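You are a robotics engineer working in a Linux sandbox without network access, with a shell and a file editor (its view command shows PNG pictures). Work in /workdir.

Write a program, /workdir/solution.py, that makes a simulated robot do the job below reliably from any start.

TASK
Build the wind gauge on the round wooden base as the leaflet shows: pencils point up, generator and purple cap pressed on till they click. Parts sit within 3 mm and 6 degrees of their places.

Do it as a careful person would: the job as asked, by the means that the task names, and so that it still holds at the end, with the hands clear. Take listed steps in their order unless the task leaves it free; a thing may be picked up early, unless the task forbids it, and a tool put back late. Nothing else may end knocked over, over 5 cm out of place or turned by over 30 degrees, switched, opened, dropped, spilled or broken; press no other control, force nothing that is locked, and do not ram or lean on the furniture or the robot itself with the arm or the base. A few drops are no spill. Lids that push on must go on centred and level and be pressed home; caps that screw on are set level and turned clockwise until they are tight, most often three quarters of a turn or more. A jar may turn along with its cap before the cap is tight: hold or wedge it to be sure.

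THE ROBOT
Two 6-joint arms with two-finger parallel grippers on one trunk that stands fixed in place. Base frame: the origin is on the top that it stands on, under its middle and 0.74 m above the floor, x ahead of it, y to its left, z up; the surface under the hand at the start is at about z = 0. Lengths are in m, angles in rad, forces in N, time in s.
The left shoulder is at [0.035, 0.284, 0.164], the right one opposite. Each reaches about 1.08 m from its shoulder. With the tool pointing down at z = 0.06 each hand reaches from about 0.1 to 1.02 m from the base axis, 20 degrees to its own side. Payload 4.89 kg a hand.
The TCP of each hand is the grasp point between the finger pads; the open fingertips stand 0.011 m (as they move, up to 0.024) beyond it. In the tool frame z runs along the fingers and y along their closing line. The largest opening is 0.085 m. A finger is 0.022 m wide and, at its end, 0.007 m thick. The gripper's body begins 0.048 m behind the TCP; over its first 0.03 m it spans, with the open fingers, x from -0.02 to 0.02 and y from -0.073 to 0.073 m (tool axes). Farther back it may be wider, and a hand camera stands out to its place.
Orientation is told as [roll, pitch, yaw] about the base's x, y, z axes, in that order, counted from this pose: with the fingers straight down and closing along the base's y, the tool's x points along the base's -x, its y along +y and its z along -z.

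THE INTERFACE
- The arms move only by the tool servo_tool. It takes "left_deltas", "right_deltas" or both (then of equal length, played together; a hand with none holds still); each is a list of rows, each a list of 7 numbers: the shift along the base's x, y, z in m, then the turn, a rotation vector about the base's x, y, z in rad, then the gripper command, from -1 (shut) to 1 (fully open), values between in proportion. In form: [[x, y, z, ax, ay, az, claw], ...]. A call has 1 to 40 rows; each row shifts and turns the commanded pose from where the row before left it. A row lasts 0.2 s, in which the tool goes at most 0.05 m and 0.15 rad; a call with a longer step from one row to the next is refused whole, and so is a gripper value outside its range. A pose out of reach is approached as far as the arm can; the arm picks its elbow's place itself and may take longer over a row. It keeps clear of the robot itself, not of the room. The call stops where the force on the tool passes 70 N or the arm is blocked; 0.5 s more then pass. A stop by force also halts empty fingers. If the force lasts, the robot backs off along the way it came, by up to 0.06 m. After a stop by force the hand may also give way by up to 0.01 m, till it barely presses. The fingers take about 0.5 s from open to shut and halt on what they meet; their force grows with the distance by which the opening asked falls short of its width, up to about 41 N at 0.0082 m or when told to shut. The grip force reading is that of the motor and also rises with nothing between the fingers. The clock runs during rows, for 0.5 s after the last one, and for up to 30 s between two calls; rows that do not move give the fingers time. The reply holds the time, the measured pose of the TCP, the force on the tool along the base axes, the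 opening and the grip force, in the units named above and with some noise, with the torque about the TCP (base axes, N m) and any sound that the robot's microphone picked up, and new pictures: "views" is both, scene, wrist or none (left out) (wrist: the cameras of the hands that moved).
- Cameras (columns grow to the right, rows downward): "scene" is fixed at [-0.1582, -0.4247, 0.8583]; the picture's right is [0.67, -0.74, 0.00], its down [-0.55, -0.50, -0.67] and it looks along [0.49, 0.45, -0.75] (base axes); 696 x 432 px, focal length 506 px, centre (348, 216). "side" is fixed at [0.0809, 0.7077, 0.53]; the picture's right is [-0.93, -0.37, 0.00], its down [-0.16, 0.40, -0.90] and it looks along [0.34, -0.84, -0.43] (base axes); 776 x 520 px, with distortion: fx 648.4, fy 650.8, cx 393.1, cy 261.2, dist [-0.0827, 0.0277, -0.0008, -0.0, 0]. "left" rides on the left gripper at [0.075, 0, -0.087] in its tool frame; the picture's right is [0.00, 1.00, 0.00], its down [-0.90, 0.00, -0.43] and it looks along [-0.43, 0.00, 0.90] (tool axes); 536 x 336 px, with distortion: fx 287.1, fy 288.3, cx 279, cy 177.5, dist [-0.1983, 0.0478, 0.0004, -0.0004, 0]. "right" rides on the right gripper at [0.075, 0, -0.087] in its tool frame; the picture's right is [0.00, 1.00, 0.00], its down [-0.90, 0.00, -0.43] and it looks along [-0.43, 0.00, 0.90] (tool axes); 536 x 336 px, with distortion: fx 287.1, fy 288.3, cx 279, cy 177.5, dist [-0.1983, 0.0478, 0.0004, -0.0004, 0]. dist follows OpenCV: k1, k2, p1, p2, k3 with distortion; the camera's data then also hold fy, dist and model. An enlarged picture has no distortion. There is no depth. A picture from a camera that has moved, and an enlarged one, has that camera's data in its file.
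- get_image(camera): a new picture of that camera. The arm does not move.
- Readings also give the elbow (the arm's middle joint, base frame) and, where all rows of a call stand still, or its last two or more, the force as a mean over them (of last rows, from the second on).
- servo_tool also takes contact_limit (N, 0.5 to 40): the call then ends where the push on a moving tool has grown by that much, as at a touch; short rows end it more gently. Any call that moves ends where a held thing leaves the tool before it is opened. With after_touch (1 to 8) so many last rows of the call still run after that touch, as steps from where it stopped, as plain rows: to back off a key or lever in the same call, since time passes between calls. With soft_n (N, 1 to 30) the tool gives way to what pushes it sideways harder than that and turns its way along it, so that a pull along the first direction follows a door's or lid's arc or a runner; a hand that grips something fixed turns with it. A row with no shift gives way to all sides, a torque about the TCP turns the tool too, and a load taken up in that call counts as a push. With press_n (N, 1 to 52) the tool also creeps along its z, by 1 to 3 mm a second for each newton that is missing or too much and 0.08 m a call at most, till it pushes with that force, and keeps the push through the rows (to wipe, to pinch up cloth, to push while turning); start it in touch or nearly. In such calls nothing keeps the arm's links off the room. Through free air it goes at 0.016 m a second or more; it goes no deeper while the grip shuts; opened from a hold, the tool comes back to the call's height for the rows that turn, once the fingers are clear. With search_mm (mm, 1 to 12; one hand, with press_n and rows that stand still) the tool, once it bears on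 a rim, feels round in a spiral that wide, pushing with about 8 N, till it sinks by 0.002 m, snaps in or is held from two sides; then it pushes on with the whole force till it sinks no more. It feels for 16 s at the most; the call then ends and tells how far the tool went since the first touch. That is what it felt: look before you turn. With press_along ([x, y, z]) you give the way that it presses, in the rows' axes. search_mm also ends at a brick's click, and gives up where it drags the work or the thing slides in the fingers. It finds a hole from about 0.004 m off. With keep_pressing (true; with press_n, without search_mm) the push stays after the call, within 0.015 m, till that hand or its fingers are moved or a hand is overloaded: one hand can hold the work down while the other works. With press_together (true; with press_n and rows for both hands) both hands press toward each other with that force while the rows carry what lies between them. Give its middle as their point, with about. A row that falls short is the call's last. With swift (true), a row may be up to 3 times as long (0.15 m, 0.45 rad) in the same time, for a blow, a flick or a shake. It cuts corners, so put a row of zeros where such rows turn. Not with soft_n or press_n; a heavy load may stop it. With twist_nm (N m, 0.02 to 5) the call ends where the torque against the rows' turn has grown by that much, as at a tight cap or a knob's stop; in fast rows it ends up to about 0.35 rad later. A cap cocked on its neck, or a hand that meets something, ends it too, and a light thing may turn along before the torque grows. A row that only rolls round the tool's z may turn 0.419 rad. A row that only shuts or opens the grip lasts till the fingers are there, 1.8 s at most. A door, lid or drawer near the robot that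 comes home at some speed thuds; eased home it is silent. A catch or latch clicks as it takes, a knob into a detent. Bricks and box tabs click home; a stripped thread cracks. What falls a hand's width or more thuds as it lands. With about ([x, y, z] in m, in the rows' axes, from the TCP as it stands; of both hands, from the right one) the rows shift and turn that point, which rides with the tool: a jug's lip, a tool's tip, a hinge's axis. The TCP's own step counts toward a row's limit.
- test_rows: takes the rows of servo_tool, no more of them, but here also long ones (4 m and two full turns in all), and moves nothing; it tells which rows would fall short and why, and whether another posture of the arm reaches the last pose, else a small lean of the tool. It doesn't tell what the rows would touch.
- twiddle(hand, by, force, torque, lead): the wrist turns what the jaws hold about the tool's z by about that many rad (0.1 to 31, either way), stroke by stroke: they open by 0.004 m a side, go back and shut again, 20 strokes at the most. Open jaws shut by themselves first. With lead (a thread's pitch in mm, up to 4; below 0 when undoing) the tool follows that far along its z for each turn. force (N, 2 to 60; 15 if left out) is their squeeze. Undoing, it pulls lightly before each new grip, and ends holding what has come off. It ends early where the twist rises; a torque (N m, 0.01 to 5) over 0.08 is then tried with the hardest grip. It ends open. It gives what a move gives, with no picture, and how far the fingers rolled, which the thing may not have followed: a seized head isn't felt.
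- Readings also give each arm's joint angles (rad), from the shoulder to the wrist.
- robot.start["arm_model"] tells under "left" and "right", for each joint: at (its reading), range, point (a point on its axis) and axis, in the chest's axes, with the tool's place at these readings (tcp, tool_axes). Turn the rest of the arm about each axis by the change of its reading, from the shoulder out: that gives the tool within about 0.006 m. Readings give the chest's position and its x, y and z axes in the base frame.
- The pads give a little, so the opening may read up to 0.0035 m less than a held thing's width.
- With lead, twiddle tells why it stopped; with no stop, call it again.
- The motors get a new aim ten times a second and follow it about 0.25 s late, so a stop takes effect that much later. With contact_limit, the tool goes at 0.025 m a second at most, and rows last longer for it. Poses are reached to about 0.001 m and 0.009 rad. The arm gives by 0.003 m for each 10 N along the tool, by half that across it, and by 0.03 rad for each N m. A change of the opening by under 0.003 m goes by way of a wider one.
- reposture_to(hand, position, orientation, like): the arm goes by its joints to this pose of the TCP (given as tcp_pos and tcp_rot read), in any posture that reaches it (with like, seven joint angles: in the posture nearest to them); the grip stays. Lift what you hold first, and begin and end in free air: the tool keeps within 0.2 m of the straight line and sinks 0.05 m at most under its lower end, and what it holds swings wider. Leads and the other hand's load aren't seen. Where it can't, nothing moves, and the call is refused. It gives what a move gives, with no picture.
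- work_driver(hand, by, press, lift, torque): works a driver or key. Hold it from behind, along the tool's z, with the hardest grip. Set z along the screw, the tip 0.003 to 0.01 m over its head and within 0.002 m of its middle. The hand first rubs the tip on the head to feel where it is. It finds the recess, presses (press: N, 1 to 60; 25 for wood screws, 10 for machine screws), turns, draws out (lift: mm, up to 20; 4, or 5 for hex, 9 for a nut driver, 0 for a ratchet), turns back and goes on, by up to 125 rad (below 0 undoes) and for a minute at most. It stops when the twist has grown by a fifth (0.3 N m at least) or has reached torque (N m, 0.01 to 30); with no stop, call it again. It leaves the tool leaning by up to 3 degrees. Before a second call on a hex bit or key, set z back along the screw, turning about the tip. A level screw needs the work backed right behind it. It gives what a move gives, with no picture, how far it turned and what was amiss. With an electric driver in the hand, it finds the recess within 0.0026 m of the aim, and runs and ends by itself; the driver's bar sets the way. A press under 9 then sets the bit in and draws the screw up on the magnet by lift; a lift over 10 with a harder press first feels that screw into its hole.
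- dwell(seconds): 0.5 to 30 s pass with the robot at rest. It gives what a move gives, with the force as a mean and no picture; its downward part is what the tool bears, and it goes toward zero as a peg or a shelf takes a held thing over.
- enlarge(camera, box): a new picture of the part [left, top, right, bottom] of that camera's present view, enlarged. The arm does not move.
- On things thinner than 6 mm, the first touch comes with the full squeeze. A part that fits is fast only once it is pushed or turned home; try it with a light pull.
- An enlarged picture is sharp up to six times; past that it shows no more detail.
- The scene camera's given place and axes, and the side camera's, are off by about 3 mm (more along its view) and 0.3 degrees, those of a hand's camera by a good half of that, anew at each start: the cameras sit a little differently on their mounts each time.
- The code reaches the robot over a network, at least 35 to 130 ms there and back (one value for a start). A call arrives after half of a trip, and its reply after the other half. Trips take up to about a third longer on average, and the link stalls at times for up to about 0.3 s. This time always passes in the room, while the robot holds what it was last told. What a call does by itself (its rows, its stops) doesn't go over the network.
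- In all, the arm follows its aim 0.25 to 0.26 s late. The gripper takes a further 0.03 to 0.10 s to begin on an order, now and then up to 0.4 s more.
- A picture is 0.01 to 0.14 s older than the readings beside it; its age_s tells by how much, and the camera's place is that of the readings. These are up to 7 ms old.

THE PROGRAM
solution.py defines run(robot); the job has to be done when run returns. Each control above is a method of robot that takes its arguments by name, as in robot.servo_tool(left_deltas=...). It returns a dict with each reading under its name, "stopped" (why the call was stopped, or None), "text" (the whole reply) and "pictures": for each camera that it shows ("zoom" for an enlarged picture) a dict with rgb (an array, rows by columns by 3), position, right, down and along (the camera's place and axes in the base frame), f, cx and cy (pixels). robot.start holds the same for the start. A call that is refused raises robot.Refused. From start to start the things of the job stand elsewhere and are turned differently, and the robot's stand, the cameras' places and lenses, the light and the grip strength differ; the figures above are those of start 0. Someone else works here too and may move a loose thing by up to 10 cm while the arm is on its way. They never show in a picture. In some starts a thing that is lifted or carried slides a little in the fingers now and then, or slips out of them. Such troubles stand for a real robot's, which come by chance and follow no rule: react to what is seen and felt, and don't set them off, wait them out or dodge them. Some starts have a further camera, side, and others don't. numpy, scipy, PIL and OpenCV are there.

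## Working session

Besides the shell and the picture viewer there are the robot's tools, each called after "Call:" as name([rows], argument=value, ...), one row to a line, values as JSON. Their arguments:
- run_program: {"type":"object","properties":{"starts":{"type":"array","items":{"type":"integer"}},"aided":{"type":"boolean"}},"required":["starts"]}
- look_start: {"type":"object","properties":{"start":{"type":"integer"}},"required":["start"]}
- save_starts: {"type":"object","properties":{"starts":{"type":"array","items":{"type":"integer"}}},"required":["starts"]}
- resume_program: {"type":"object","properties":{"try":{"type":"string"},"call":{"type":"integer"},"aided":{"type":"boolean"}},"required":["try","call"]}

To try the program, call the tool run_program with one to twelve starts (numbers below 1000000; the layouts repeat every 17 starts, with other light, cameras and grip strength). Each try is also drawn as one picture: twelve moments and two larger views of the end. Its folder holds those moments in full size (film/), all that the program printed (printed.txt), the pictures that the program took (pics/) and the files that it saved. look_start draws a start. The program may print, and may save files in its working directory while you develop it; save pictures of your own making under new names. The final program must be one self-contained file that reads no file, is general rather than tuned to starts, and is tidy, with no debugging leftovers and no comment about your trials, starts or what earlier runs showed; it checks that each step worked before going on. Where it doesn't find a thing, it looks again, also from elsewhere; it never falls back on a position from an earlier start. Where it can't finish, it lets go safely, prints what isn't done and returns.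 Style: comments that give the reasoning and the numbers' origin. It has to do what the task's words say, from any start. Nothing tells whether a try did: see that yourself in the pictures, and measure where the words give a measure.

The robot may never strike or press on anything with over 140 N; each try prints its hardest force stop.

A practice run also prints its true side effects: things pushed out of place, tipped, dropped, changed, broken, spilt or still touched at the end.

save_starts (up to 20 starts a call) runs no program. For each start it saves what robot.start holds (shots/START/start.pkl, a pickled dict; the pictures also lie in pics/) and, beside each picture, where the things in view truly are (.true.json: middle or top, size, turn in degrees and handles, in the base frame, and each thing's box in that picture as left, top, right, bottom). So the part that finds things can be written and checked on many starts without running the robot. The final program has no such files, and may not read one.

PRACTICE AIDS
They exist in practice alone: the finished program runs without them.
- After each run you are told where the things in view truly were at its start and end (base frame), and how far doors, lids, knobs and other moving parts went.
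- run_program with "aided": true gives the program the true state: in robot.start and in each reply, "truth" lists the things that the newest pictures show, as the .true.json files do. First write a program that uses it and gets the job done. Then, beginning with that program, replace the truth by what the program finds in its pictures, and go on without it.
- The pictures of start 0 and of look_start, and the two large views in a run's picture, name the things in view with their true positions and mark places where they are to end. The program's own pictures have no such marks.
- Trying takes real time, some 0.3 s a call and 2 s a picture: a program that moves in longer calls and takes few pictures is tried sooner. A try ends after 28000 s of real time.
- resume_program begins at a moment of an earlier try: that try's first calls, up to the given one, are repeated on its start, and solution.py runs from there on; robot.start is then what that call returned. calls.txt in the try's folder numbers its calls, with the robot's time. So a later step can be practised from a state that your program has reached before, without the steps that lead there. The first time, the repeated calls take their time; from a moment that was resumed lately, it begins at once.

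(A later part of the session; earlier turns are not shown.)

```bash
cd /workdir; wc -l src/*.py dev/*.py | tail -60; ls runs | tail -30
```

```text
   112 src/10_head.py
   192 src/20_shapes.py
   149 src/30_parts.py
   167 src/40_arms.py
   364 src/45_vision.py
   198 src/46_finding.py
   152 src/48_room.py
   338 src/50_rig.py
   271 src/55_grips.py
   234 src/60_eyes.py
   315 src/70_work.py
    11 src/80_run.py
    21 dev/aid.py
     6 dev/anlog.py
    46 dev/base.py
    46 dev/dimfit.py
    12 dev/e_1.py
    16 dev/e_arm.py
    32 dev/e_col.py
    10 dev/e_fake.py
    29 dev/e_fit.py
    18 dev/e_grips.py
    28 dev/e_id.py
    14 dev/e_log.py
    11 dev/e_p2.py
    24 dev/e_p3.py
    17 dev/e_plan.py
    12 dev/e_rec.py
    15 dev/e_reg.py
    24 dev/e_shy.py
    14 dev/e_shy2.py
    18 dev/e_st.py
     8 dev/e_v1.py
     5 dev/e_v2.py
    10 dev/e_v3.py
     8 dev/e_v4.py
    30 dev/e_why.py
     8 dev/ed.py
    63 dev/fake.py
    86 dev/harness.py
    22 dev/ld.py
  2503 dev/lib.py
    28 dev/makers.py
    29 dev/meas.py
    12 dev/pics.py
    14 dev/sheet.py
    19 dev/t_aid.py
    24 dev/t_arm.py
    33 dev/t_collect.py
    48 dev/t_ctl.py
    32 dev/t_full.py
    28 dev/t_probe.py
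    26 dev/t_survey.py
    10 dev/t_survey2.py
  5962 total
018_start3
018_start4
018_start5
018_start6
018_start8
019_start0
019_start14
019_start3
019_start6
019_start7
019_start9
020_start3
021_start3
022_start3
023_start18
023_start19
023_start21
023_start22
023_start23
023_start25
023_start27
023_start28
023_start29
023_start30
023_start32
023_start33
024_start32
025_start32
026_start0
026_start9
```

```bash
cd /workdir; cat src/10_head.py src/20_shapes.py src/30_parts.py
```

```text
"""Build the wind gauge of the leaflet with two arms and their hand cameras.

Every part is modelled as a solid. The program finds the parts by matching the solids' edges
to enlarged pictures, plans each grip and path against a model of the room, measures how a
part sits in the fingers, lowers it into place under force control and then checks by eye
that it is where the leaflet wants it. A step that fails is tried again from a new look.

Lengths are in metres, except in the outlines of solids, which are in millimetres.
A pose is a 4 x 4 matrix.
"""
import itertools
from contextlib import suppress
from copy import copy
from dataclasses import dataclass, replace
from functools import cached_property, lru_cache

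import cv2
import numpy as np
from scipy.sparse.csgraph import dijkstra
from scipy.spatial import ConvexHull
from scipy.spatial.transform import Rotation

MM = 0.001
DEG = np.pi / 180
X, Y, Z = np.eye(3)
HANDS = ("left", "right")


class Setback(Exception):
    """A step did not work out, but may be tried again."""


# --------------------------------------------------------------------------------------------
# Poses

def frame(rotation=np.eye(3), origin=(0, 0, 0)):
    pose = np.eye(4)
    pose[:3, :3], pose[:3, 3] = rotation, origin
    return pose


def shift(x=0.0, y=0.0, z=0.0):
    return frame(origin=(x, y, z))


def turn(axis, angle=1.0):
    return frame(Rotation.from_rotvec(np.multiply(axis, angle)).as_matrix())


def inverse(pose):
    return frame(pose[:3, :3].T, -pose[:3, :3].T @ pose[:3, 3])


def carry(pose, points):
    return np.asarray(points) @ pose[:3, :3].T + pose[:3, 3]


def length(vectors):
    return np.sqrt(np.einsum("...i,...i", vectors, vectors))


def unit(vectors):
    vectors = np.asarray(vectors, float)
    return vectors / np.maximum(length(vectors), 1e-12)[..., None]


def angle_between(a, b):
    return np.arccos(np.clip(unit(a) @ unit(b), -1, 1))


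def heading(vector):
    return np.arctan2(vector[1], vector[0])


def slanted(tilt, bearing):
    """The direction that leans from the vertical by a tilt, towards a bearing; both in degrees."""
    return turn(Z, bearing * DEG)[:3, :3] @ turn(Y, tilt * DEG)[:3, 2]


def swing(a, b):
    """The shortest turn that takes direction a to direction b."""
    axis = np.cross(a, b)
    if length(axis) < 1e-9:
        axis = np.cross(a, X if abs(unit(a)[0]) < 0.9 else Y)
    return turn(unit(axis), angle_between(a, b))


def difference(start, end):
    """The shift and the rotation vector, both in the base's axes, from one pose to another."""
    twist = Rotation.from_matrix(end[:3, :3] @ start[:3, :3].T).as_rotvec()
    return np.r_[end[:3, 3] - start[:3, 3], twist]


def moved(pose, step):
    """The pose after a shift, or after a step as difference() gives it."""
    rotation = turn(step[3:])[:3, :3] @ pose[:3, :3] if len(step) == 6 else pose[:3, :3]
    return frame(rotation, pose[:3, 3] + step[:3])


def box_distance(offsets, half):
    """Signed distance to boxes of the given half sizes, from offsets to their middles."""
    beyond = np.abs(offsets) - half
    return length(np.maximum(beyond, 0)) + np.minimum(beyond.max(-1), 0)


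def box_crossing(offsets, ways, half):
    """After how many of its ways a ray enters and leaves a box, from an offset to its middle."""
    ways = np.where(ways == 0, 1e-12, ways)
    middle, spread = -offsets / ways, half / np.abs(ways)
    return np.maximum((middle - spread).max(-1), 0), (middle + spread).min(-1)


# --------------------------------------------------------------------------------------------
# Solids

def arc(radius, first, last, centre=(0, 0), step=6):
    """Points on a circle between two angles, in degrees."""
    angles = np.linspace(first, last, int(abs(last - first) / step) + 2) * DEG
    return list(np.add(centre, radius * np.c_[np.cos(angles), np.sin(angles)]))


def circle(radius, centre=(0, 0)):
    return arc(radius, 0, 360, centre, step=12)[:-1]


def rectangle(x0, x1, y0, y1):
    return [(x0, y0), (x1, y0), (x1, y1), (x0, y1)]


def repeated(points, times):
    """A piece of outline, repeated round the origin."""
    turns = [turn(Z, 2 * np.pi * i / times)[:2, :2] for i in range(times)]
    return [rotation @ point for rotation in turns for point in points]


class Solid:
    """Outlines swept along z over a span (a prism) or, without a span, round z (as on a lathe).

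    An outline runs anticlockwise round the material, so clockwise round a hole.
    """
    CELL = 0.1 * MM     # of the map of depths
    SPACING = 1.0 * MM  # of the points on edges and faces
    SHARP = 20 * DEG    # a lesser bend in an outline is part of a curve

    def __init__(self, outlines, span=None, place=np.eye(4)):
        self.outlines = [np.array(outline, float) * MM for outline in outlines]
        self.span = None if span is None else np.array(span) * MM
        self.place, self.unplace = place, inverse(place)
        self.map_depths()
        self.sheets, creases = [], []
        for outline in self.outlines:
            creases += self.sweep_outline(outline)
        self.creases = self.placed(*map(np.concatenate, zip(*creases)))

    def placed(self, points, *directions):
        return [carry(self.place, points)] + [d @ self.place[:3, :3].T for d in directions]

    def map_depths(self):
        corners = np.concatenate(self.outlines)
        self.low = corners.min(0) - MM
        mask = np.zeros(np.ceil((corners.max(0) + MM - self.low) / self.CELL).astype(int)[::-1],
                        np.uint8)
        cv2.fillPoly(mask, [np.int32((outline - self.low) / self.CELL * 16)
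                            for outline in self.outlines], 1, shift=4)
        if self.span is None:  # the axis is no surface
            axis = max(0, round(-self.low[0] / self.CELL))
            mask[:, :axis] = mask[:, axis + 1:axis + 2]
        self.depths = cv2.distanceTransform(mask, cv2.DIST_L2, 5) * self.CELL

    def depth(self, points):
        """How far the points lie inside the solid; zero outside."""
        local = carry(self.unplace, points)
        if self.span is None:
            a, b = np.hypot(local[..., 0], local[..., 1]), local[..., 2]
        else:
            a, b = local[..., 0], local[..., 1]
        rows, columns = self.depths.shape
        depth = self.depths[np.clip((b - self.low[1]) / self.CELL + 0.5, 0, rows - 1).astype(int),
                            np.clip((a - self.low[0]) / self.CELL + 0.5, 0, columns - 1).astype(int)]
        if self.span is not None:
            ends = np.minimum(local[..., 2] - self.span[0], self.span[1] - local[..., 2])
            depth = np.clip(ends, 0, depth)
        return depth

    def sweep(self, points, normals, count):
        """Points, normals and the sweep's direction, each as an array [point, station, 3]."""
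        a, b, na, nb = (v[:, None] + np.zeros(count) for v in (*points.T, *normals.T))
        if self.span is None:
            angles = (np.arange(count) + 0.5) * 2 * np.pi / count
            cos, sin = np.cos(angles) + 0 * a, np.sin(angles) + 0 * a
            swept = (a * cos, a * sin, b), (na * cos, na * sin, nb), (-sin, cos, 0 * a)
        else:
            heights = self.span[0] + (np.arange(count) + 0.5) / count * np.ptp(self.span)
            swept = (a, b, heights + 0 * a), (na, nb, 0 * a), (0 * a, 0 * a, 1 + 0 * a)
        return [np.stack(v, -1) for v in swept]

    def sweep_outline(self, outline):
        """Keep the outline's surface; return its creases as points, normals and tangents."""
        sides = np.roll(outline, -1, 0) - outline
        outward = unit(sides[:, ::-1] * (1, -1))
        before = np.roll(outward, 1, 0)
        sharp = np.sum(outward * before, 1) < np.cos(self.SHARP)
        counts = np.ceil(length(sides) / self.SPACING - 0.01).astype(int)
        side = np.repeat(np.arange(len(sides)), counts)
        share = np.concatenate([(np.arange(n) + 0.5) / n for n in counts])
        points, normals = outline[side] + share[:, None] * sides[side], outward[side]
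        if self.span is None:  # the axis is no surface
            normals[points[:, 0] < 1e-6] = 0
        following = np.roll(side, -1)
        smooth = (following == side) | ~sharp[following]

        def stations(radius):
            way = 2 * np.pi * radius if self.span is None else np.ptp(self.span)
            return int(np.ceil(way / self.SPACING))

        count = max(stations(outline[:, 0].max()), 48 if self.span is None else 1)
        self.sheets.append((*self.placed(*self.sweep(points, normals, count)[:2]), smooth))
        creases = []
        for corner, normal in zip(outline[sharp], unit(outward + before)[sharp]):
            if stations(corner[0]) > 0:
                creases.append([v[0] for v in self.sweep(corner[None], normal[None],
                                                         stations(corner[0]))])
        for height, facing in zip(() if self.span is None else self.span, (-1, 1)):
            ones = np.ones(len(points))
            creases.append([np.c_[points, height * ones], unit(np.c_[normals, facing * ones]),
                            np.c_[-normals[:, 1], normals[:, 0], 0 * ones]])
        return creases

    def contours(self, eye):
        """Where the curved faces turn away from the eye: points, normals and tangents."""
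        found = []
        for points, normals, smooth in self.sheets:
            facing = np.einsum("ijk,ijk->ij", normals, eye - points)
            for axis, allowed in ((0, smooth[:, None]), (1, self.span is None)):
                i, j = np.nonzero((facing * np.roll(facing, -1, axis) < 0) & allowed)
                k, m = (i + 1 - axis) % facing.shape[0], (j + axis) % facing.shape[1]
                share = (facing[i, j] / (facing[i, j] - facing[k, m]))[:, None]
                found.append([v[i, j] + share * (v[k, m] - v[i, j]) for v in (points, normals)])
        points, normals = map(np.concatenate, zip(*found))
        return points, unit(normals), unit(np.cross(normals, eye - points))

    def surface(self):
        """Points and normals all over the solid."""
        found = [(p.reshape(-1, 3), n.reshape(-1, 3)) for p, n, _ in self.sheets]
        found.append(self.creases[:2])
        if self.span is not None:
            step = round(self.SPACING / self.CELL)
            flat = np.argwhere(self.depths[::step, ::step])[:, ::-1] * self.SPACING + self.low
            for height, facing in zip(self.span, (-1, 1)):
                found.append(self.placed(np.c_[flat, np.full(len(flat), height)],
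                                         np.tile(facing * Z, (len(flat), 1))))
        return map(np.concatenate, zip(*found))


class Shape:
    """A union of solids."""

    def __init__(self, *solids):
        self.solids = solids
        points, normals = map(np.concatenate, zip(*(solid.surface() for solid in solids)))
        outside = ~self.holds(points + 0.3 * MM * normals)
        points, normals = points[outside], normals[outside]
        self.low, self.high = points.min(0), points.max(0)
        self.middle, self.half = (self.low + self.high) / 2, (self.high - self.low) / 2
        _, spread = np.unique(np.round(points / (1.5 * MM)), axis=0, return_index=True)
        self.points, self.normals = points[spread], normals[spread]
        self.hull = self.points[ConvexHull(self.points).vertices] - self.middle
        creases = [np.concatenate(v) for v in zip(*(solid.creases for solid in solids))]
        # Where two solids join, a crease of one lies within a face of the other and doesn't show.
        side = np.cross(creases[1], creases[2])
        buried = sum(self.holds(creases[0] + 0.25 * MM * (creases[1] + 2 * sign * side), 0)
                     .astype(int) for sign in (-1, 0, 1))
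        self.creases = [v[(buried == 0) | (buried == 2)] for v in creases]

    def holds(self, points, margin=0.15 * MM):
        return np.any([solid.depth(points) > margin for solid in self.solids], 0)

    def hides(self, points, eye):
        """Which of the points the shape hides from the eye, by steps along the lines of sight."""
        ways = unit(eye - points)
        enter, leave = box_crossing(points - self.middle, ways, self.half)
        counts = np.maximum((leave - enter) / (0.7 * MM), 0).astype(int)
        ray = np.repeat(np.arange(len(points)), counts)
        steps = np.arange(len(ray)) - np.repeat(np.cumsum(counts) - counts, counts) + 0.5
        samples = points[ray] + (enter[ray] + 0.7 * MM * steps)[:, None] * ways[ray]
        return np.bincount(ray, self.holds(samples), len(points)) > 0

    def edges(self, eye):
        """The edges that show from the eye, as points, normals and tangents."""
        found = [self.creases] + [solid.contours(eye) for solid in self.solids]
        points, normals, tangents = map(np.concatenate, zip(*found))
        shown = length(np.cross(tangents, unit(eye - points))) > 0.35  # not seen end-on
        shown[shown] = ~self.hides((points + 0.1 * MM * normals)[shown], eye)
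        return points[shown], normals[shown], tangents[shown]


def lathe(profile, place=np.eye(4)):
    return Solid([profile], None, place)


def prism(outline, z0, z1, place=np.eye(4), holes=()):
    return Solid([outline, *(hole[::-1] for hole in holes)], (z0, z1), place)


# --------------------------------------------------------------------------------------------
# The kit. All sizes were measured in close-ups taken with the hand cameras. In its own frame a
# part stands as it does in the finished gauge, with z up from its underside.

POSTS = repeated([(0, 36)], 3)  # where the three pencils stand
ROUND = 24                      # a round part counts as having this many like sides


class Pinch:
    """Two opposite faces or lines of a part that the pads can close on.

    The patch that both pads touch is given by its middle and its half sizes across and along
    the way down. The cost says how much worse than the best such a hold is.
    """

    def __init__(self, closing, down, width, middle, across, along, cost=0.0):
        self.pose = frame(np.c_[np.cross(closing, down), closing, down], np.multiply(middle, MM))
        self.width, self.cost = width * MM, cost
        self.spots = MM * np.array([(x, 0, z) for x in np.linspace(-across, across, int(across) + 2)
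                                    for z in np.linspace(-along, along, int(4 * along) + 2)])


def side_pinch(width, z0, z1, bearing=90, across=0, cost=0.0):
    """A pinch across a part's axis, between two heights; the bearing is in degrees."""
    return Pinch(turn(Z, bearing * DEG)[:3, 0], -Z, width, (0, 0, (z0 + z1) / 2), across, (z1 - z0) / 2, cost)


class Kind:
    """A sort of thing: its colour, its shape, how often it repeats round z and how it is held."""

    def __init__(self, name, colours, solids, sides=1, pinches=(), reversible=False):
        self.name, self.solids = name, solids
        self.colour, *self.trimmings = colours.split()
        self.sides, self.pinches, self.reversible = sides, pinches, reversible

    @cached_property
    def shape(self):
        return Shape(*self.solids)

    @cached_property
    def symmetries(self):
        """The turns that leave the thing as it is."""
        turns = [turn(Z, 2 * np.pi * i / self.sides) for i in range(self.sides)]
        over = shift(*self.shape.middle) @ turn(Y, np.pi) @ shift(*-self.shape.middle)
        return np.array(turns + [each @ over for each in turns if self.reversible])

    def aligned(self, pose, like):
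        """Among the poses that look like the given one, the nearest to another."""
        poses = pose @ self.symmetries
        pose = poses[np.argmax(np.einsum("nij,ij->n", poses[:, :3, :3], like[:3, :3]))]
        if self.sides == ROUND:
            pose = frame((swing(like[:3, 2], pose[:3, 2]) @ like)[:3, :3], pose[:3, 3])
        return pose


def bevelled(half_width, bevel):
    """The section of a scoop's handle or tab: 14 high, with the lower corners cut."""
    side = [(half_width - bevel, -7), (half_width, bevel - 7), (half_width, 7)]
    return side + [(-x, y) for x, y in side[::-1]]


T_SLOT = [(10, -2.35), (5.4, -2.35), (5.4, -5.4), (0, -5.4), (0, 5.4), (5.4, 5.4), (5.4, 2.35), (10, 2.35)]
ALONG_X = frame(np.c_[Y, Z, X])

BASE = Kind("base", "wood blue", [
    lathe([(0, 0), (62, 0), (62, 11.4), (61.4, 12), (0, 12)]),
    *(lathe([(4.1, 12), (9, 12), (9, 32), (5.3, 32), (4.1, 30.8)], shift(*post * MM)) for post in POSTS)], 3)
SOCKETS = Kind("sockets", "blue", BASE.solids[1:], 3)
# A pencil is 6.9 across its flats and 8 across its corners; it turns by itself to suit the pads.
PENCIL = Kind("pencil", "yellow wood", [
    lathe([(0, 0), (3.75, 0), (3.75, 72), (0.1, 88), (0, 88)])], ROUND, [side_pinch(7.4, 1, 71, across=2)])
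SLEEVE = Kind("sleeve", "green", [
    lathe([(4.3, 1), (5.4, 0), (7.45, 0), (7.45, 40), (5.4, 40), (4.3, 39)])], ROUND,
    [side_pinch(15, 1, 39)], reversible=True)
DECK = Kind("deck", "blue", [
    prism(repeated(arc(10, 0, 180, POSTS[0], 12) + arc(20, 120, 180, step=12), 3), 0, 8,
          holes=[circle(4.5, post) for post in POSTS]),
    lathe([(12.3, 8), (16.3, 8), (16.3, 20), (13.3, 20), (12.3, 19)])], 3,
    [side_pinch(32.6, 9, 19.5, bearing) for bearing in (0, 15, 30, 45)]
    + [Pinch(X, -Z, 20, (0, 28, 4), 8, 3.5, cost=1.5)])
GENERATOR = Kind("generator", "metal", [
    lathe([(0, 0), (11.7, 0), (11.7, 4), (11.9, 4), (11.9, 25.4), (11.3, 26), (5, 26), (5, 27.5), (2, 27.5),
           (2, 61.5), (1, 62.5), (0, 62.5)])], ROUND,
    [side_pinch(24, 1, 25), side_pinch(4, 36, 61, cost=2)])
HUB = Kind("hub", "orange", [
    prism(repeated([(18, -8.9), (18, 8.9)], 4), 0, 3, holes=[circle(2.25)]),
    prism(repeated([(18, -8.9), *np.add(T_SLOT, (8, 0)), (18, 8.9)], 4), 3, 17, holes=[circle(2.25)])], 4,
    [side_pinch(36, 3, 16.5, across=8), side_pinch(38, 3, 16.5, 45, across=6)])
# A scoop's x points out from the hub, from the back of its tab, and its y out of the bowl's mouth.
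SCOOP = Kind("scoop", "white", [
    prism(bevelled(5, 1.2), 0, 4.8, ALONG_X), prism(bevelled(2, 1.2), 4.8, 37.5, ALONG_X),
    lathe(arc(17, -90, 0) + [(17, 0.5), (16, 0.5)] + arc(16, 0, -90),
          shift(53.5 * MM, 2 * MM) @ turn(X, -90 * DEG))], 1,
    [Pinch(Y, -Z, 4, (23, 0, 0.5), 11, 5.5), Pinch(Z, -Y, 14, (2.4, 0, 0), 2.2, 3.8),
     Pinch(Z, -Y, 14, (21, 0, 0), 12, 1, cost=0.5)]
    + [Pinch(turn(Y, angle * DEG)[:3, 2], -Y, 34, (53.5, 0.5, 0), 2, 2, cost=1) for angle in (-40, -20, 0, 20, 40)])
DISC = Kind("disc", "black", [
    lathe([(2.25, 1.1), (3.4, 0), (16.9, 0), (16.9, 8), (3.4, 8), (2.25, 6.9)])], ROUND,
    [side_pinch(34, 0.5, 7.5), Pinch(Z, -X, 8, (10, 0, 0), 8, 5, cost=1)], reversible=True)
CAP = Kind("cap", "purple", [
    lathe([(2.1, 1), (3.2, 0), (8, 0), *arc(2.5, 0, 90, (5.5, 12.5), 12), (0, 15), (0, 10), (2.1, 10)])], ROUND,
    [side_pinch(16, 3, 12.5)])
KIT = {"yellow": (PENCIL, 3), "green": (SLEEVE, 3), "blue": (DECK, 1), "metal": (GENERATOR, 1),
       "orange": (HUB, 1), "red": (SCOOP, 1), "white": (SCOOP, 3), "black": (DISC, 1), "purple": (CAP, 1)}

# The wooden fixtures on the mat, which the fingers have to keep clear of.
HOLDER = Kind("holder", "wood", [lathe([(5.2, 0), (10, 0), (10, 20), (5.2, 20)])], ROUND)
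PEG = Kind("peg", "wood", [lathe([(0, 0), (3.3, 0), (3.3, 14.5), (0, 14.5)])], ROUND)
STAND = Kind("stand", "wood", [
    prism(rectangle(0, 42, -10, 10), 0, 14),
    prism([(0, -10), (16, -10), *np.add(T_SLOT, (6, 0)), (16, 10), (0, 10)], 14, 27)])
STOPS = Kind("stops", "wood", [prism(rectangle(-12, 12, -70, -63), 0, 7, turn(Z, angle * DEG))
                               for angle in (0, 120, 240)], 3)


class Thing:
    """A part or a fixture, and where it is believed to be."""

    def __init__(self, kind, pose, colour=None, loose=False):
        self.kind, self.shape, self.pose = kind, kind.shape, pose
        self.colour, self.loose = colour or kind.colour, loose
        self.evidence = 0.0  # on which it was recognised

    @property
    def colours(self):
        return self.colour, *self.kind.trimmings

    @property
    def middle(self):
        return carry(self.pose, self.shape.middle)

    @property
    def radius(self):
        return length(self.shape.half)

    def box(self):
        return self.pose @ shift(*self.shape.middle), self.shape.half

    def corners(self, margin=0.0):
        signs = np.array(list(itertools.product((-1, 1), repeat=3)))
        return carry(self.pose, self.shape.middle + signs * (self.shape.half + margin))

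    def points(self):
        return carry(self.pose, self.shape.points)

    def normals(self):
        return self.shape.normals @ self.pose[:3, :3].T
```

```bash
cd /workdir; cat src/40_arms.py src/48_room.py
```

```text
# --------------------------------------------------------------------------------------------
# The robot's geometry

TOOL_DOWN = np.diag([-1.0, 1, -1])  # the tool's axes at roll = pitch = yaw = 0
FULL_OPENING = 0.085


def tip_reach(opening):
    """How far the fingertips stand beyond the TCP.

    The fingers swing on links 57.5 mm long; that gives the 11 to 24 mm of the robot's notes.
    """
    return np.sqrt(0.0575 ** 2 - (opening / 2 - 0.0057) ** 2) - 0.033


def gripper_boxes(opening):
    """The hand as boxes (middles, half sizes) in the tool frame, for y >= 0; the pad comes first.

    The sizes are from the robot's notes and from pictures that one hand took of the other.
    """
    y, z = opening / 2 / MM, tip_reach(opening) / MM
    limits = MM * np.array([
        (-11, 11, y, y + 7, z - 38, z),                    # pad
        (-8, 8, y + 6, y + 14, z - 38, z - 6),             # its backing
        (-15, 15, y, y + 20, z - 48, z - 33),              # knuckle
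        (-20, 20, y + 1, y + 34, z - 58, z - 41),          # links
        (-20, 20, y + 1, max(55, y + 34), -50, z - 58),
        (-20, 20, -1, max(68, y + 31), -100, -48),         # palm and cranks
        (-38, 38, -1, 38, -150, -100),                     # body
        (-55, -30, -1, 17, -119, -80),                     # connector
        (63, 101, -1, 16, -115, -80),                      # camera
        (38, 70, -1, 5, -126, -100)])                      # its stalk
    return (limits[:, ::2] + limits[:, 1::2]) / 2, (limits[:, 1::2] - limits[:, ::2]) / 2


def gripper_distance(points, opening):
    """The distance of points in the tool frame to the hand."""
    middles, halves = gripper_boxes(opening)
    folded = np.array(points)
    folded[..., 1] = np.abs(folded[..., 1])
    return box_distance(folded[..., None, :] - middles, halves).min(-1)


@lru_cache(None)
def gripper_points(opening):
    """Points along the edges of the hand's boxes, in the tool frame."""
    grid = np.array(list(itertools.product(np.linspace(-1, 1, 9), repeat=3)))
    wires = grid[np.sum(np.abs(grid) == 1, 1) >= 2]
    points = np.concatenate([middle + half * wires for middle, half in zip(*gripper_boxes(opening))])
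    return np.r_[points, points * (1, -1, 1)]


class Arm:
    """Kinematics of one arm, and a chain of balls that wraps it.

    The lengths are those of robot.start["arm_model"]. The left arm is the mirror image of the
    right one, so all is worked out for a right arm and mirrored. The joint that never moves
    is left out.
    """
    UPPER, FORE, SIDE, WRIST, TOOL = 0.425, 0.392, 0.134, 0.1, 0.242
    # Within the joints' ranges; the fifth keeps 22 degrees from where the wrist's axes line up.
    LIMITS = np.array([(-2.8, 2.8), (-1.5, 1.8), (0.3, 2.8), (-1.0, 4.6), (0.38, 2.76), (-3.0, 3.0)])
    HAND_BALLS = np.array([(0, 0, -0.242, 0.044), (0, 0, -0.27, 0.042), (0, 0, -0.205, 0.042),
                           (0, 0, -0.165, 0.042), (0, 0, -0.122, 0.044), (-0.04, 0, -0.1, 0.028),
                           (0.083, 0, -0.098, 0.025), (0, 0.04, -0.07, 0.035),
                           (0, -0.04, -0.07, 0.035), (0, 0.025, -0.03, 0.03),
                           (0, -0.025, -0.03, 0.03), (0, 0.018, 0.006, 0.022),
                           (0, -0.018, 0.006, 0.022)])
    SHOULDER_BALLS = 3
    COLUMN = slice(0, 4)          # the balls of the base, which stay put
    INNER = slice(0, 14)          # base, shoulder and upper arm
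    FOREARM = slice(18, 25)
    OUTER = slice(26, None)       # wrist and hand
    HAND = slice(-9, None)
    LINKS = slice(0, -9)
    # The links count as bulkier than they look: test_rows keeps them further apart, and by touch
    # the forearm is 0.07 m in radius.
    BULK = MM * np.repeat([16, 20, 20, 30, 25, 32, 20, 7, 2], [4, 3, 7, 4, 7, 1, 1, 10, 7])

    def __init__(self, start, hand):
        self.base = np.add(start["arm_model"][hand]["point"][0], start["chest position"])
        self.mirror = np.array([1, -1 if hand == "left" else 1, 1])

    def joints(self, poses):
        """The joint angles for tool poses, elbow up; NaN where there are none within limits."""
        poses = np.reshape(poses, (-1, 4, 4))
        axes = poses[:, :3, :3] * self.mirror * self.mirror[:, None]
        wrist = (poses[:, :3, 3] - self.base) * self.mirror - self.TOOL * axes[:, :, 2]
        with np.errstate(invalid="ignore"):
            radius = np.hypot(wrist[:, 0], wrist[:, 1])
            pan = np.arctan2(wrist[:, 1], wrist[:, 0]) - np.arcsin(self.SIDE / radius)
            rest = Rotation.from_rotvec(np.nan_to_num(-pan)[:, None] * Z).as_matrix() @ axes @ TOOL_DOWN
            pitch = np.arctan2(rest[:, 0, 2], rest[:, 2, 2])
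            ahead = np.sqrt(radius ** 2 - self.SIDE ** 2) - self.WRIST * np.cos(pitch)
            up = wrist[:, 2] + self.WRIST * np.sin(pitch)
            elbow = np.arccos((ahead ** 2 + up ** 2 - self.UPPER ** 2 - self.FORE ** 2)
                              / (2 * self.UPPER * self.FORE))
            lift = np.arctan2(ahead, up) - np.arctan2(self.FORE * np.sin(elbow),
                                                      self.UPPER + self.FORE * np.cos(elbow))
            joints = np.c_[pan, lift, elbow, lift + elbow - pitch,
                           np.arccos(np.clip(-rest[:, 1, 2], -1, 1)),
                           -np.arctan2(rest[:, 1, 0], rest[:, 1, 1])]
        joints[~np.all((joints > self.LIMITS[:, 0]) & (joints < self.LIMITS[:, 1]), 1)] = np.nan
        return joints

    def skeleton(self, joints):
        """Tool poses; and elbow, first wrist joint, the link after it and the arm plane's normal."""
        pan, lift, elbow, bend, tilt, roll = np.reshape(joints, (-1, 6)).T
        pitch = lift + elbow - bend
        ahead = np.c_[np.cos(pan), np.sin(pan), 0 * pan]
        side = np.cross(Z, ahead) * self.mirror

        def link(angle):
            return (np.sin(angle)[:, None] * ahead + np.cos(angle)[:, None] * Z) * self.mirror

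        middle = self.base + self.UPPER * link(lift)
        wrist = middle + self.FORE * link(lift + elbow)
        onward = link(pitch + np.pi / 2)
        axes = (Rotation.from_rotvec(pan[:, None] * Z)
                * Rotation.from_euler("YXZ", np.c_[pitch, np.pi / 2 - tilt, -roll])).as_matrix()
        poses = np.tile(np.eye(4), (len(pan), 1, 1))
        poses[:, :3, :3] = axes @ TOOL_DOWN * self.mirror * self.mirror[:, None]
        poses[:, :3, 3] = wrist + self.SIDE * side + self.WRIST * onward + self.TOOL * poses[:, :3, 2]
        return poses, middle, wrist, onward, side

    def tool(self, joints):
        return self.skeleton(joints)[0]

    def balls(self, joints):
        """Centres [posture, ball, 3] and radii of the balls round the arm."""
        poses, elbow, wrist, onward, side = self.skeleton(joints)
        base = self.base + 0 * side
        chain = [(base - 0.13 * Z, 0.078)] + [(base + z * Z, 0.068) for z in (-0.07, -0.02, 0.025)]
        chain += [(base + s * side, 0.066) for s in (0.06, 0.11, 0.155)]
        chain += [(base + 0.138 * side + s * (elbow - base), 0.06 if s < 0.2 else 0.054)
                  for s in np.arange(1, 8) / 8]
        chain += [(elbow + s * side, 0.066) for s in (0.155, 0.1, 0.05, 0.007)]
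        chain += [(elbow + 0.007 * side + s * (wrist - elbow), 0.047) for s in np.arange(1, 8) / 8]
        chain += [(wrist + s * side, 0.045) for s in (-0.015, 0.03, 0.08, 0.134)]
        chain += [(wrist + self.SIDE * side + s * onward, 0.044) for s in (-0.022, 0.05)]
        hand = np.einsum("nij,kj->nki", poses[:, :3, :3], self.HAND_BALLS[:, :3]) + poses[:, None, :3, 3]
        centres, radii = zip(*chain)
        return np.concatenate([np.stack(centres, 1), hand], 1), np.r_[radii, self.HAND_BALLS[:, 3]]

    def bulk(self, joints):
        """The same balls, as large as they count where things are to be kept apart."""
        centres, radii = self.balls(joints)
        return centres, radii + self.BULK

    def own_clearance(self, centres, radii):
        """How far wrist and hand keep from the rest of their own arm."""
        pairs = (self.OUTER, self.INNER), (self.HAND, self.FOREARM)
        return np.min([ball_gap((centres[:, a], radii[a]), (centres[:, b], radii[b]))
                       for a, b in pairs], 0)


def pooled(centres, radii):
    """The balls of several postures as those of one."""
    return centres.reshape(1, -1, 3), np.tile(radii, len(centres))


def ball_gap(one, other):
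    """The least gap between two sets of balls, for each posture."""
    apart = length(one[0][:, :, None] - other[0][:, None])
    return (apart - one[1][:, None] - other[1]).min((1, 2))


# --------------------------------------------------------------------------------------------
# The room

MAT_TOP = 0.012


def block(x0, x1, y0, y1, z0, z1):
    """A box along the axes, as the pose of its middle and its half sizes."""
    return (shift((x0 + x1) / 2, (y0 + y1) / 2, (z0 + z1) / 2),
            np.array([x1 - x0, y1 - y0, z1 - z0]) / 2)


# The robot's camera mast, in the base frame; measured in the fixed cameras' pictures.
MAST = [block(-0.08, 0.08, -0.045, 0.045, 0, 0.12), block(-0.22, -0.08, -0.08, 0.08, 0.74, 0.92),
        (shift(-0.08, 0, 0.44) @ turn(Y, -13 * DEG), np.array([0.025, 0.025, 0.36]))]

# The mat and the furniture, from the foot of the tower; measured likewise.
MAT = block(-0.14, 0.15, -0.333, 0.327, 0, MAT_TOP)
FURNITURE = [block(0.055, 0.5, -1, 1, 0.645, 0.9),          # shelf with its lamp
             block(0.055, 0.5, -0.76, -0.55, 0.44, 0.7),    # its brackets
             block(0.055, 0.5, 0.67, 0.74, 0.44, 0.7),
             block(0.405, 0.6, -1, 1, -1, 1),               # back wall
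             block(-1, 1, -1, -0.745, -1, 1),               # side wall
             block(-0.145, 0.205, -0.74, -0.465, 0, 0.09),  # bin
             block(-0.155, 0.07, 0.347, 0.74, 0, 0.03),     # tray
             block(-0.13, 0.05, 0.42, 0.72, 0, 0.06),       # the cloths in it
             block(0.17, 0.4, 0.45, 0.74, 0, 0.08),         # goggles
             block(0.2, 0.4, -0.74, -0.55, 0, 0.025)]       # calculator


# Until they have been measured: where the leaflet may stand, and where parts may be.
ANY_LEAFLET = shift(0.165) @ turn(Y, 30 * DEG) @ shift(0.05, 0, 0.15), np.array([0.05, 0.36, 0.16])
ANY_PARTS = [block(-0.15, 0.2, -0.37, 0.37, 0, 0.076), block(-0.075, 0.055, 0.105, 0.125, 0, 0.1)]


class Boxes:
    """Obstacles as boxes."""

    def __init__(self, boxes):
        self.unplace = np.array([inverse(pose) for pose, _ in boxes])
        self.halves = np.array([half for _, half in boxes])

    def offsets(self, points):
        """The points as seen from each box."""
        return (np.reshape(points, (-1, 3)) @ self.unplace[:, :3, :3].reshape(-1, 3).T
                ).reshape(*np.shape(points)[:-1], len(self.halves), 3) + self.unplace[:, :3, 3]

    def distance(self, points):
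        return box_distance(self.offsets(points), self.halves).min(-1)

    def free_share(self, starts, ends):
        """What share of each straight way lies before the first box."""
        offsets = self.offsets(starts)
        enter, leave = box_crossing(offsets, self.offsets(ends) - offsets, self.halves)
        return np.where(enter < leave, enter, 1).min(-1, initial=1)


class World:
    """What is known of the bench."""

    def __init__(self):
        self.things = []
        self.foot = None     # of the tower, on the bench
        self.leaflet = ANY_LEAFLET
        self.unseen = ANY_PARTS
        self.last_seen = {}  # for each colour, where a part of it went missing

    def furnish(self, base):
        """Enter the tower's base and the fixtures, which are fixed on the mat round it."""
        self.foot = base.pose[:3, 3] * (1, 1, 0)
        places = [(kind, x, y) for kind, y in ((HOLDER, 0.115), (PEG, 0.17)) for x in (-0.065, -0.01, 0.045)]
        places += [(STAND, -0.008, -0.112 - 0.058 * i) for i in range(4)]
        self.things = [base, Thing(STOPS, base.pose)] + [
            Thing(kind, shift(*self.foot) @ shift(x, y, MAT_TOP)) for kind, x, y in places]
        # Until a look shows otherwise, each holder counts as having its pencil.
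        self.things += [Thing(PENCIL, thing.pose, loose=True) for thing in self.things if thing.kind is HOLDER]

    def loose(self, colour=None):
        return [thing for thing in self.things if thing.loose and colour in (None, thing.colour)]

    def forget(self, part):
        self.things.remove(part)
        self.last_seen[part.colour] = part.middle

    def shortage(self, colour):
        """How many of the kit's parts of a colour are not accounted for."""
        return KIT[colour][1] - sum(thing.colour == colour for thing in self.things)

    def near(self, spot, radius, without=()):
        return [thing for thing in self.things
                if thing not in without and length(thing.middle - spot) < radius + thing.radius]

    def furniture(self):
        return MAST + [(shift(*self.foot) @ pose, half) for pose, half in (*FURNITURE, self.leaflet)]

    def boxes(self, without=()):
        return (self.furniture() + [(shift(*self.foot) @ pose, half) for pose, half in self.unseen]
                + [thing.box() for thing in self.things if thing not in without])

    def work_area(self):
        """Spots all over the mat and the free bench round it."""
        spots = self.foot + np.mgrid[-0.24:0.21:0.03, -0.375:0.39:0.03, :1].reshape(3, -1).T
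        spots[:, 2] = self.heights(spots)
        return spots[spots[:, 2] <= MAT_TOP + MM]

    def free_spots(self):
        """The spots on the mat that have the most room round them."""
        spots = self.work_area()
        room = np.minimum(Boxes(self.boxes()).distance(spots + 0.01 * Z), -2 * self.off_mat(spots))
        return spots[np.argsort(-room)[:15]]

    def heights(self, spots):
        """The height of the bench, or of the mat or the low furniture on it, under the spots."""
        ground = np.reshape(spots, (-1, 3)) * (1, 1, 0)
        boxes = Boxes(self.furniture() + [(shift(*self.foot) @ MAT[0], MAT[1])])
        return 0.4 * (1 - boxes.free_share(ground + 0.4 * Z, ground))

    def floor(self, spots):
        """The height of the mat or the bench alone under the spots."""
        return MAT_TOP * (self.off_mat(spots) < 0)

    def ground(self, eye, spot):
        """Where the line of sight through a spot meets the floor, or else the tower."""
        points = np.linspace(eye, eye + (spot - eye) * (self.floor(spot) - eye[2]) / (spot - eye)[2], 300)
        hits = np.arange(300) == 299
        for thing in self.things:
            if not thing.loose and length((thing.pose[:3, 3] - self.foot)[:2]) < 0.05:
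                hits |= thing.shape.holds(carry(inverse(thing.pose), points))
        return points[np.argmax(hits)]

    def off_mat(self, spots):
        return box_distance((spots - self.foot - MAT[0][:3, 3])[..., :2], MAT[1][:2])

    def meeting_spots(self):
        """Places where a part may change hands: low over the mat, so that a slip does no harm."""
        spots = self.foot + np.array([(x, y, 0.13) for x in (-0.06, 0.0, 0.06)
                                      for y in (-0.26, -0.2, -0.14, 0.14, 0.2, 0.26)])
        return spots[np.argsort(np.abs(spots[:, 1]))[:12]]

    def points_near(self, spot, without=()):
        """Points on all that a hand at the spot might touch; they lie closest under the fingers."""
        ground = np.concatenate([
            np.mgrid[-reach:reach:step, -reach:reach:step, :1].reshape(3, -1).T
            for reach, step in ((0.05, 1.5 * MM), (0.2, 6 * MM))]) + spot
        ground[:, 2] = self.heights(ground)
        points = np.concatenate([ground] + [thing.points() for thing in self.near(spot, 0.2, without)])
        # Hands come from above, so the highest points matter most: keep one for each cell.
        points = points[np.argsort(-points[:, 2])]
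        cells = np.round(points / (1.5 * MM, 1.5 * MM, 4 * MM)).astype(int) @ (1 << 40, 1 << 20, 1)
        return points[np.unique(cells, return_index=True)[1]]
```

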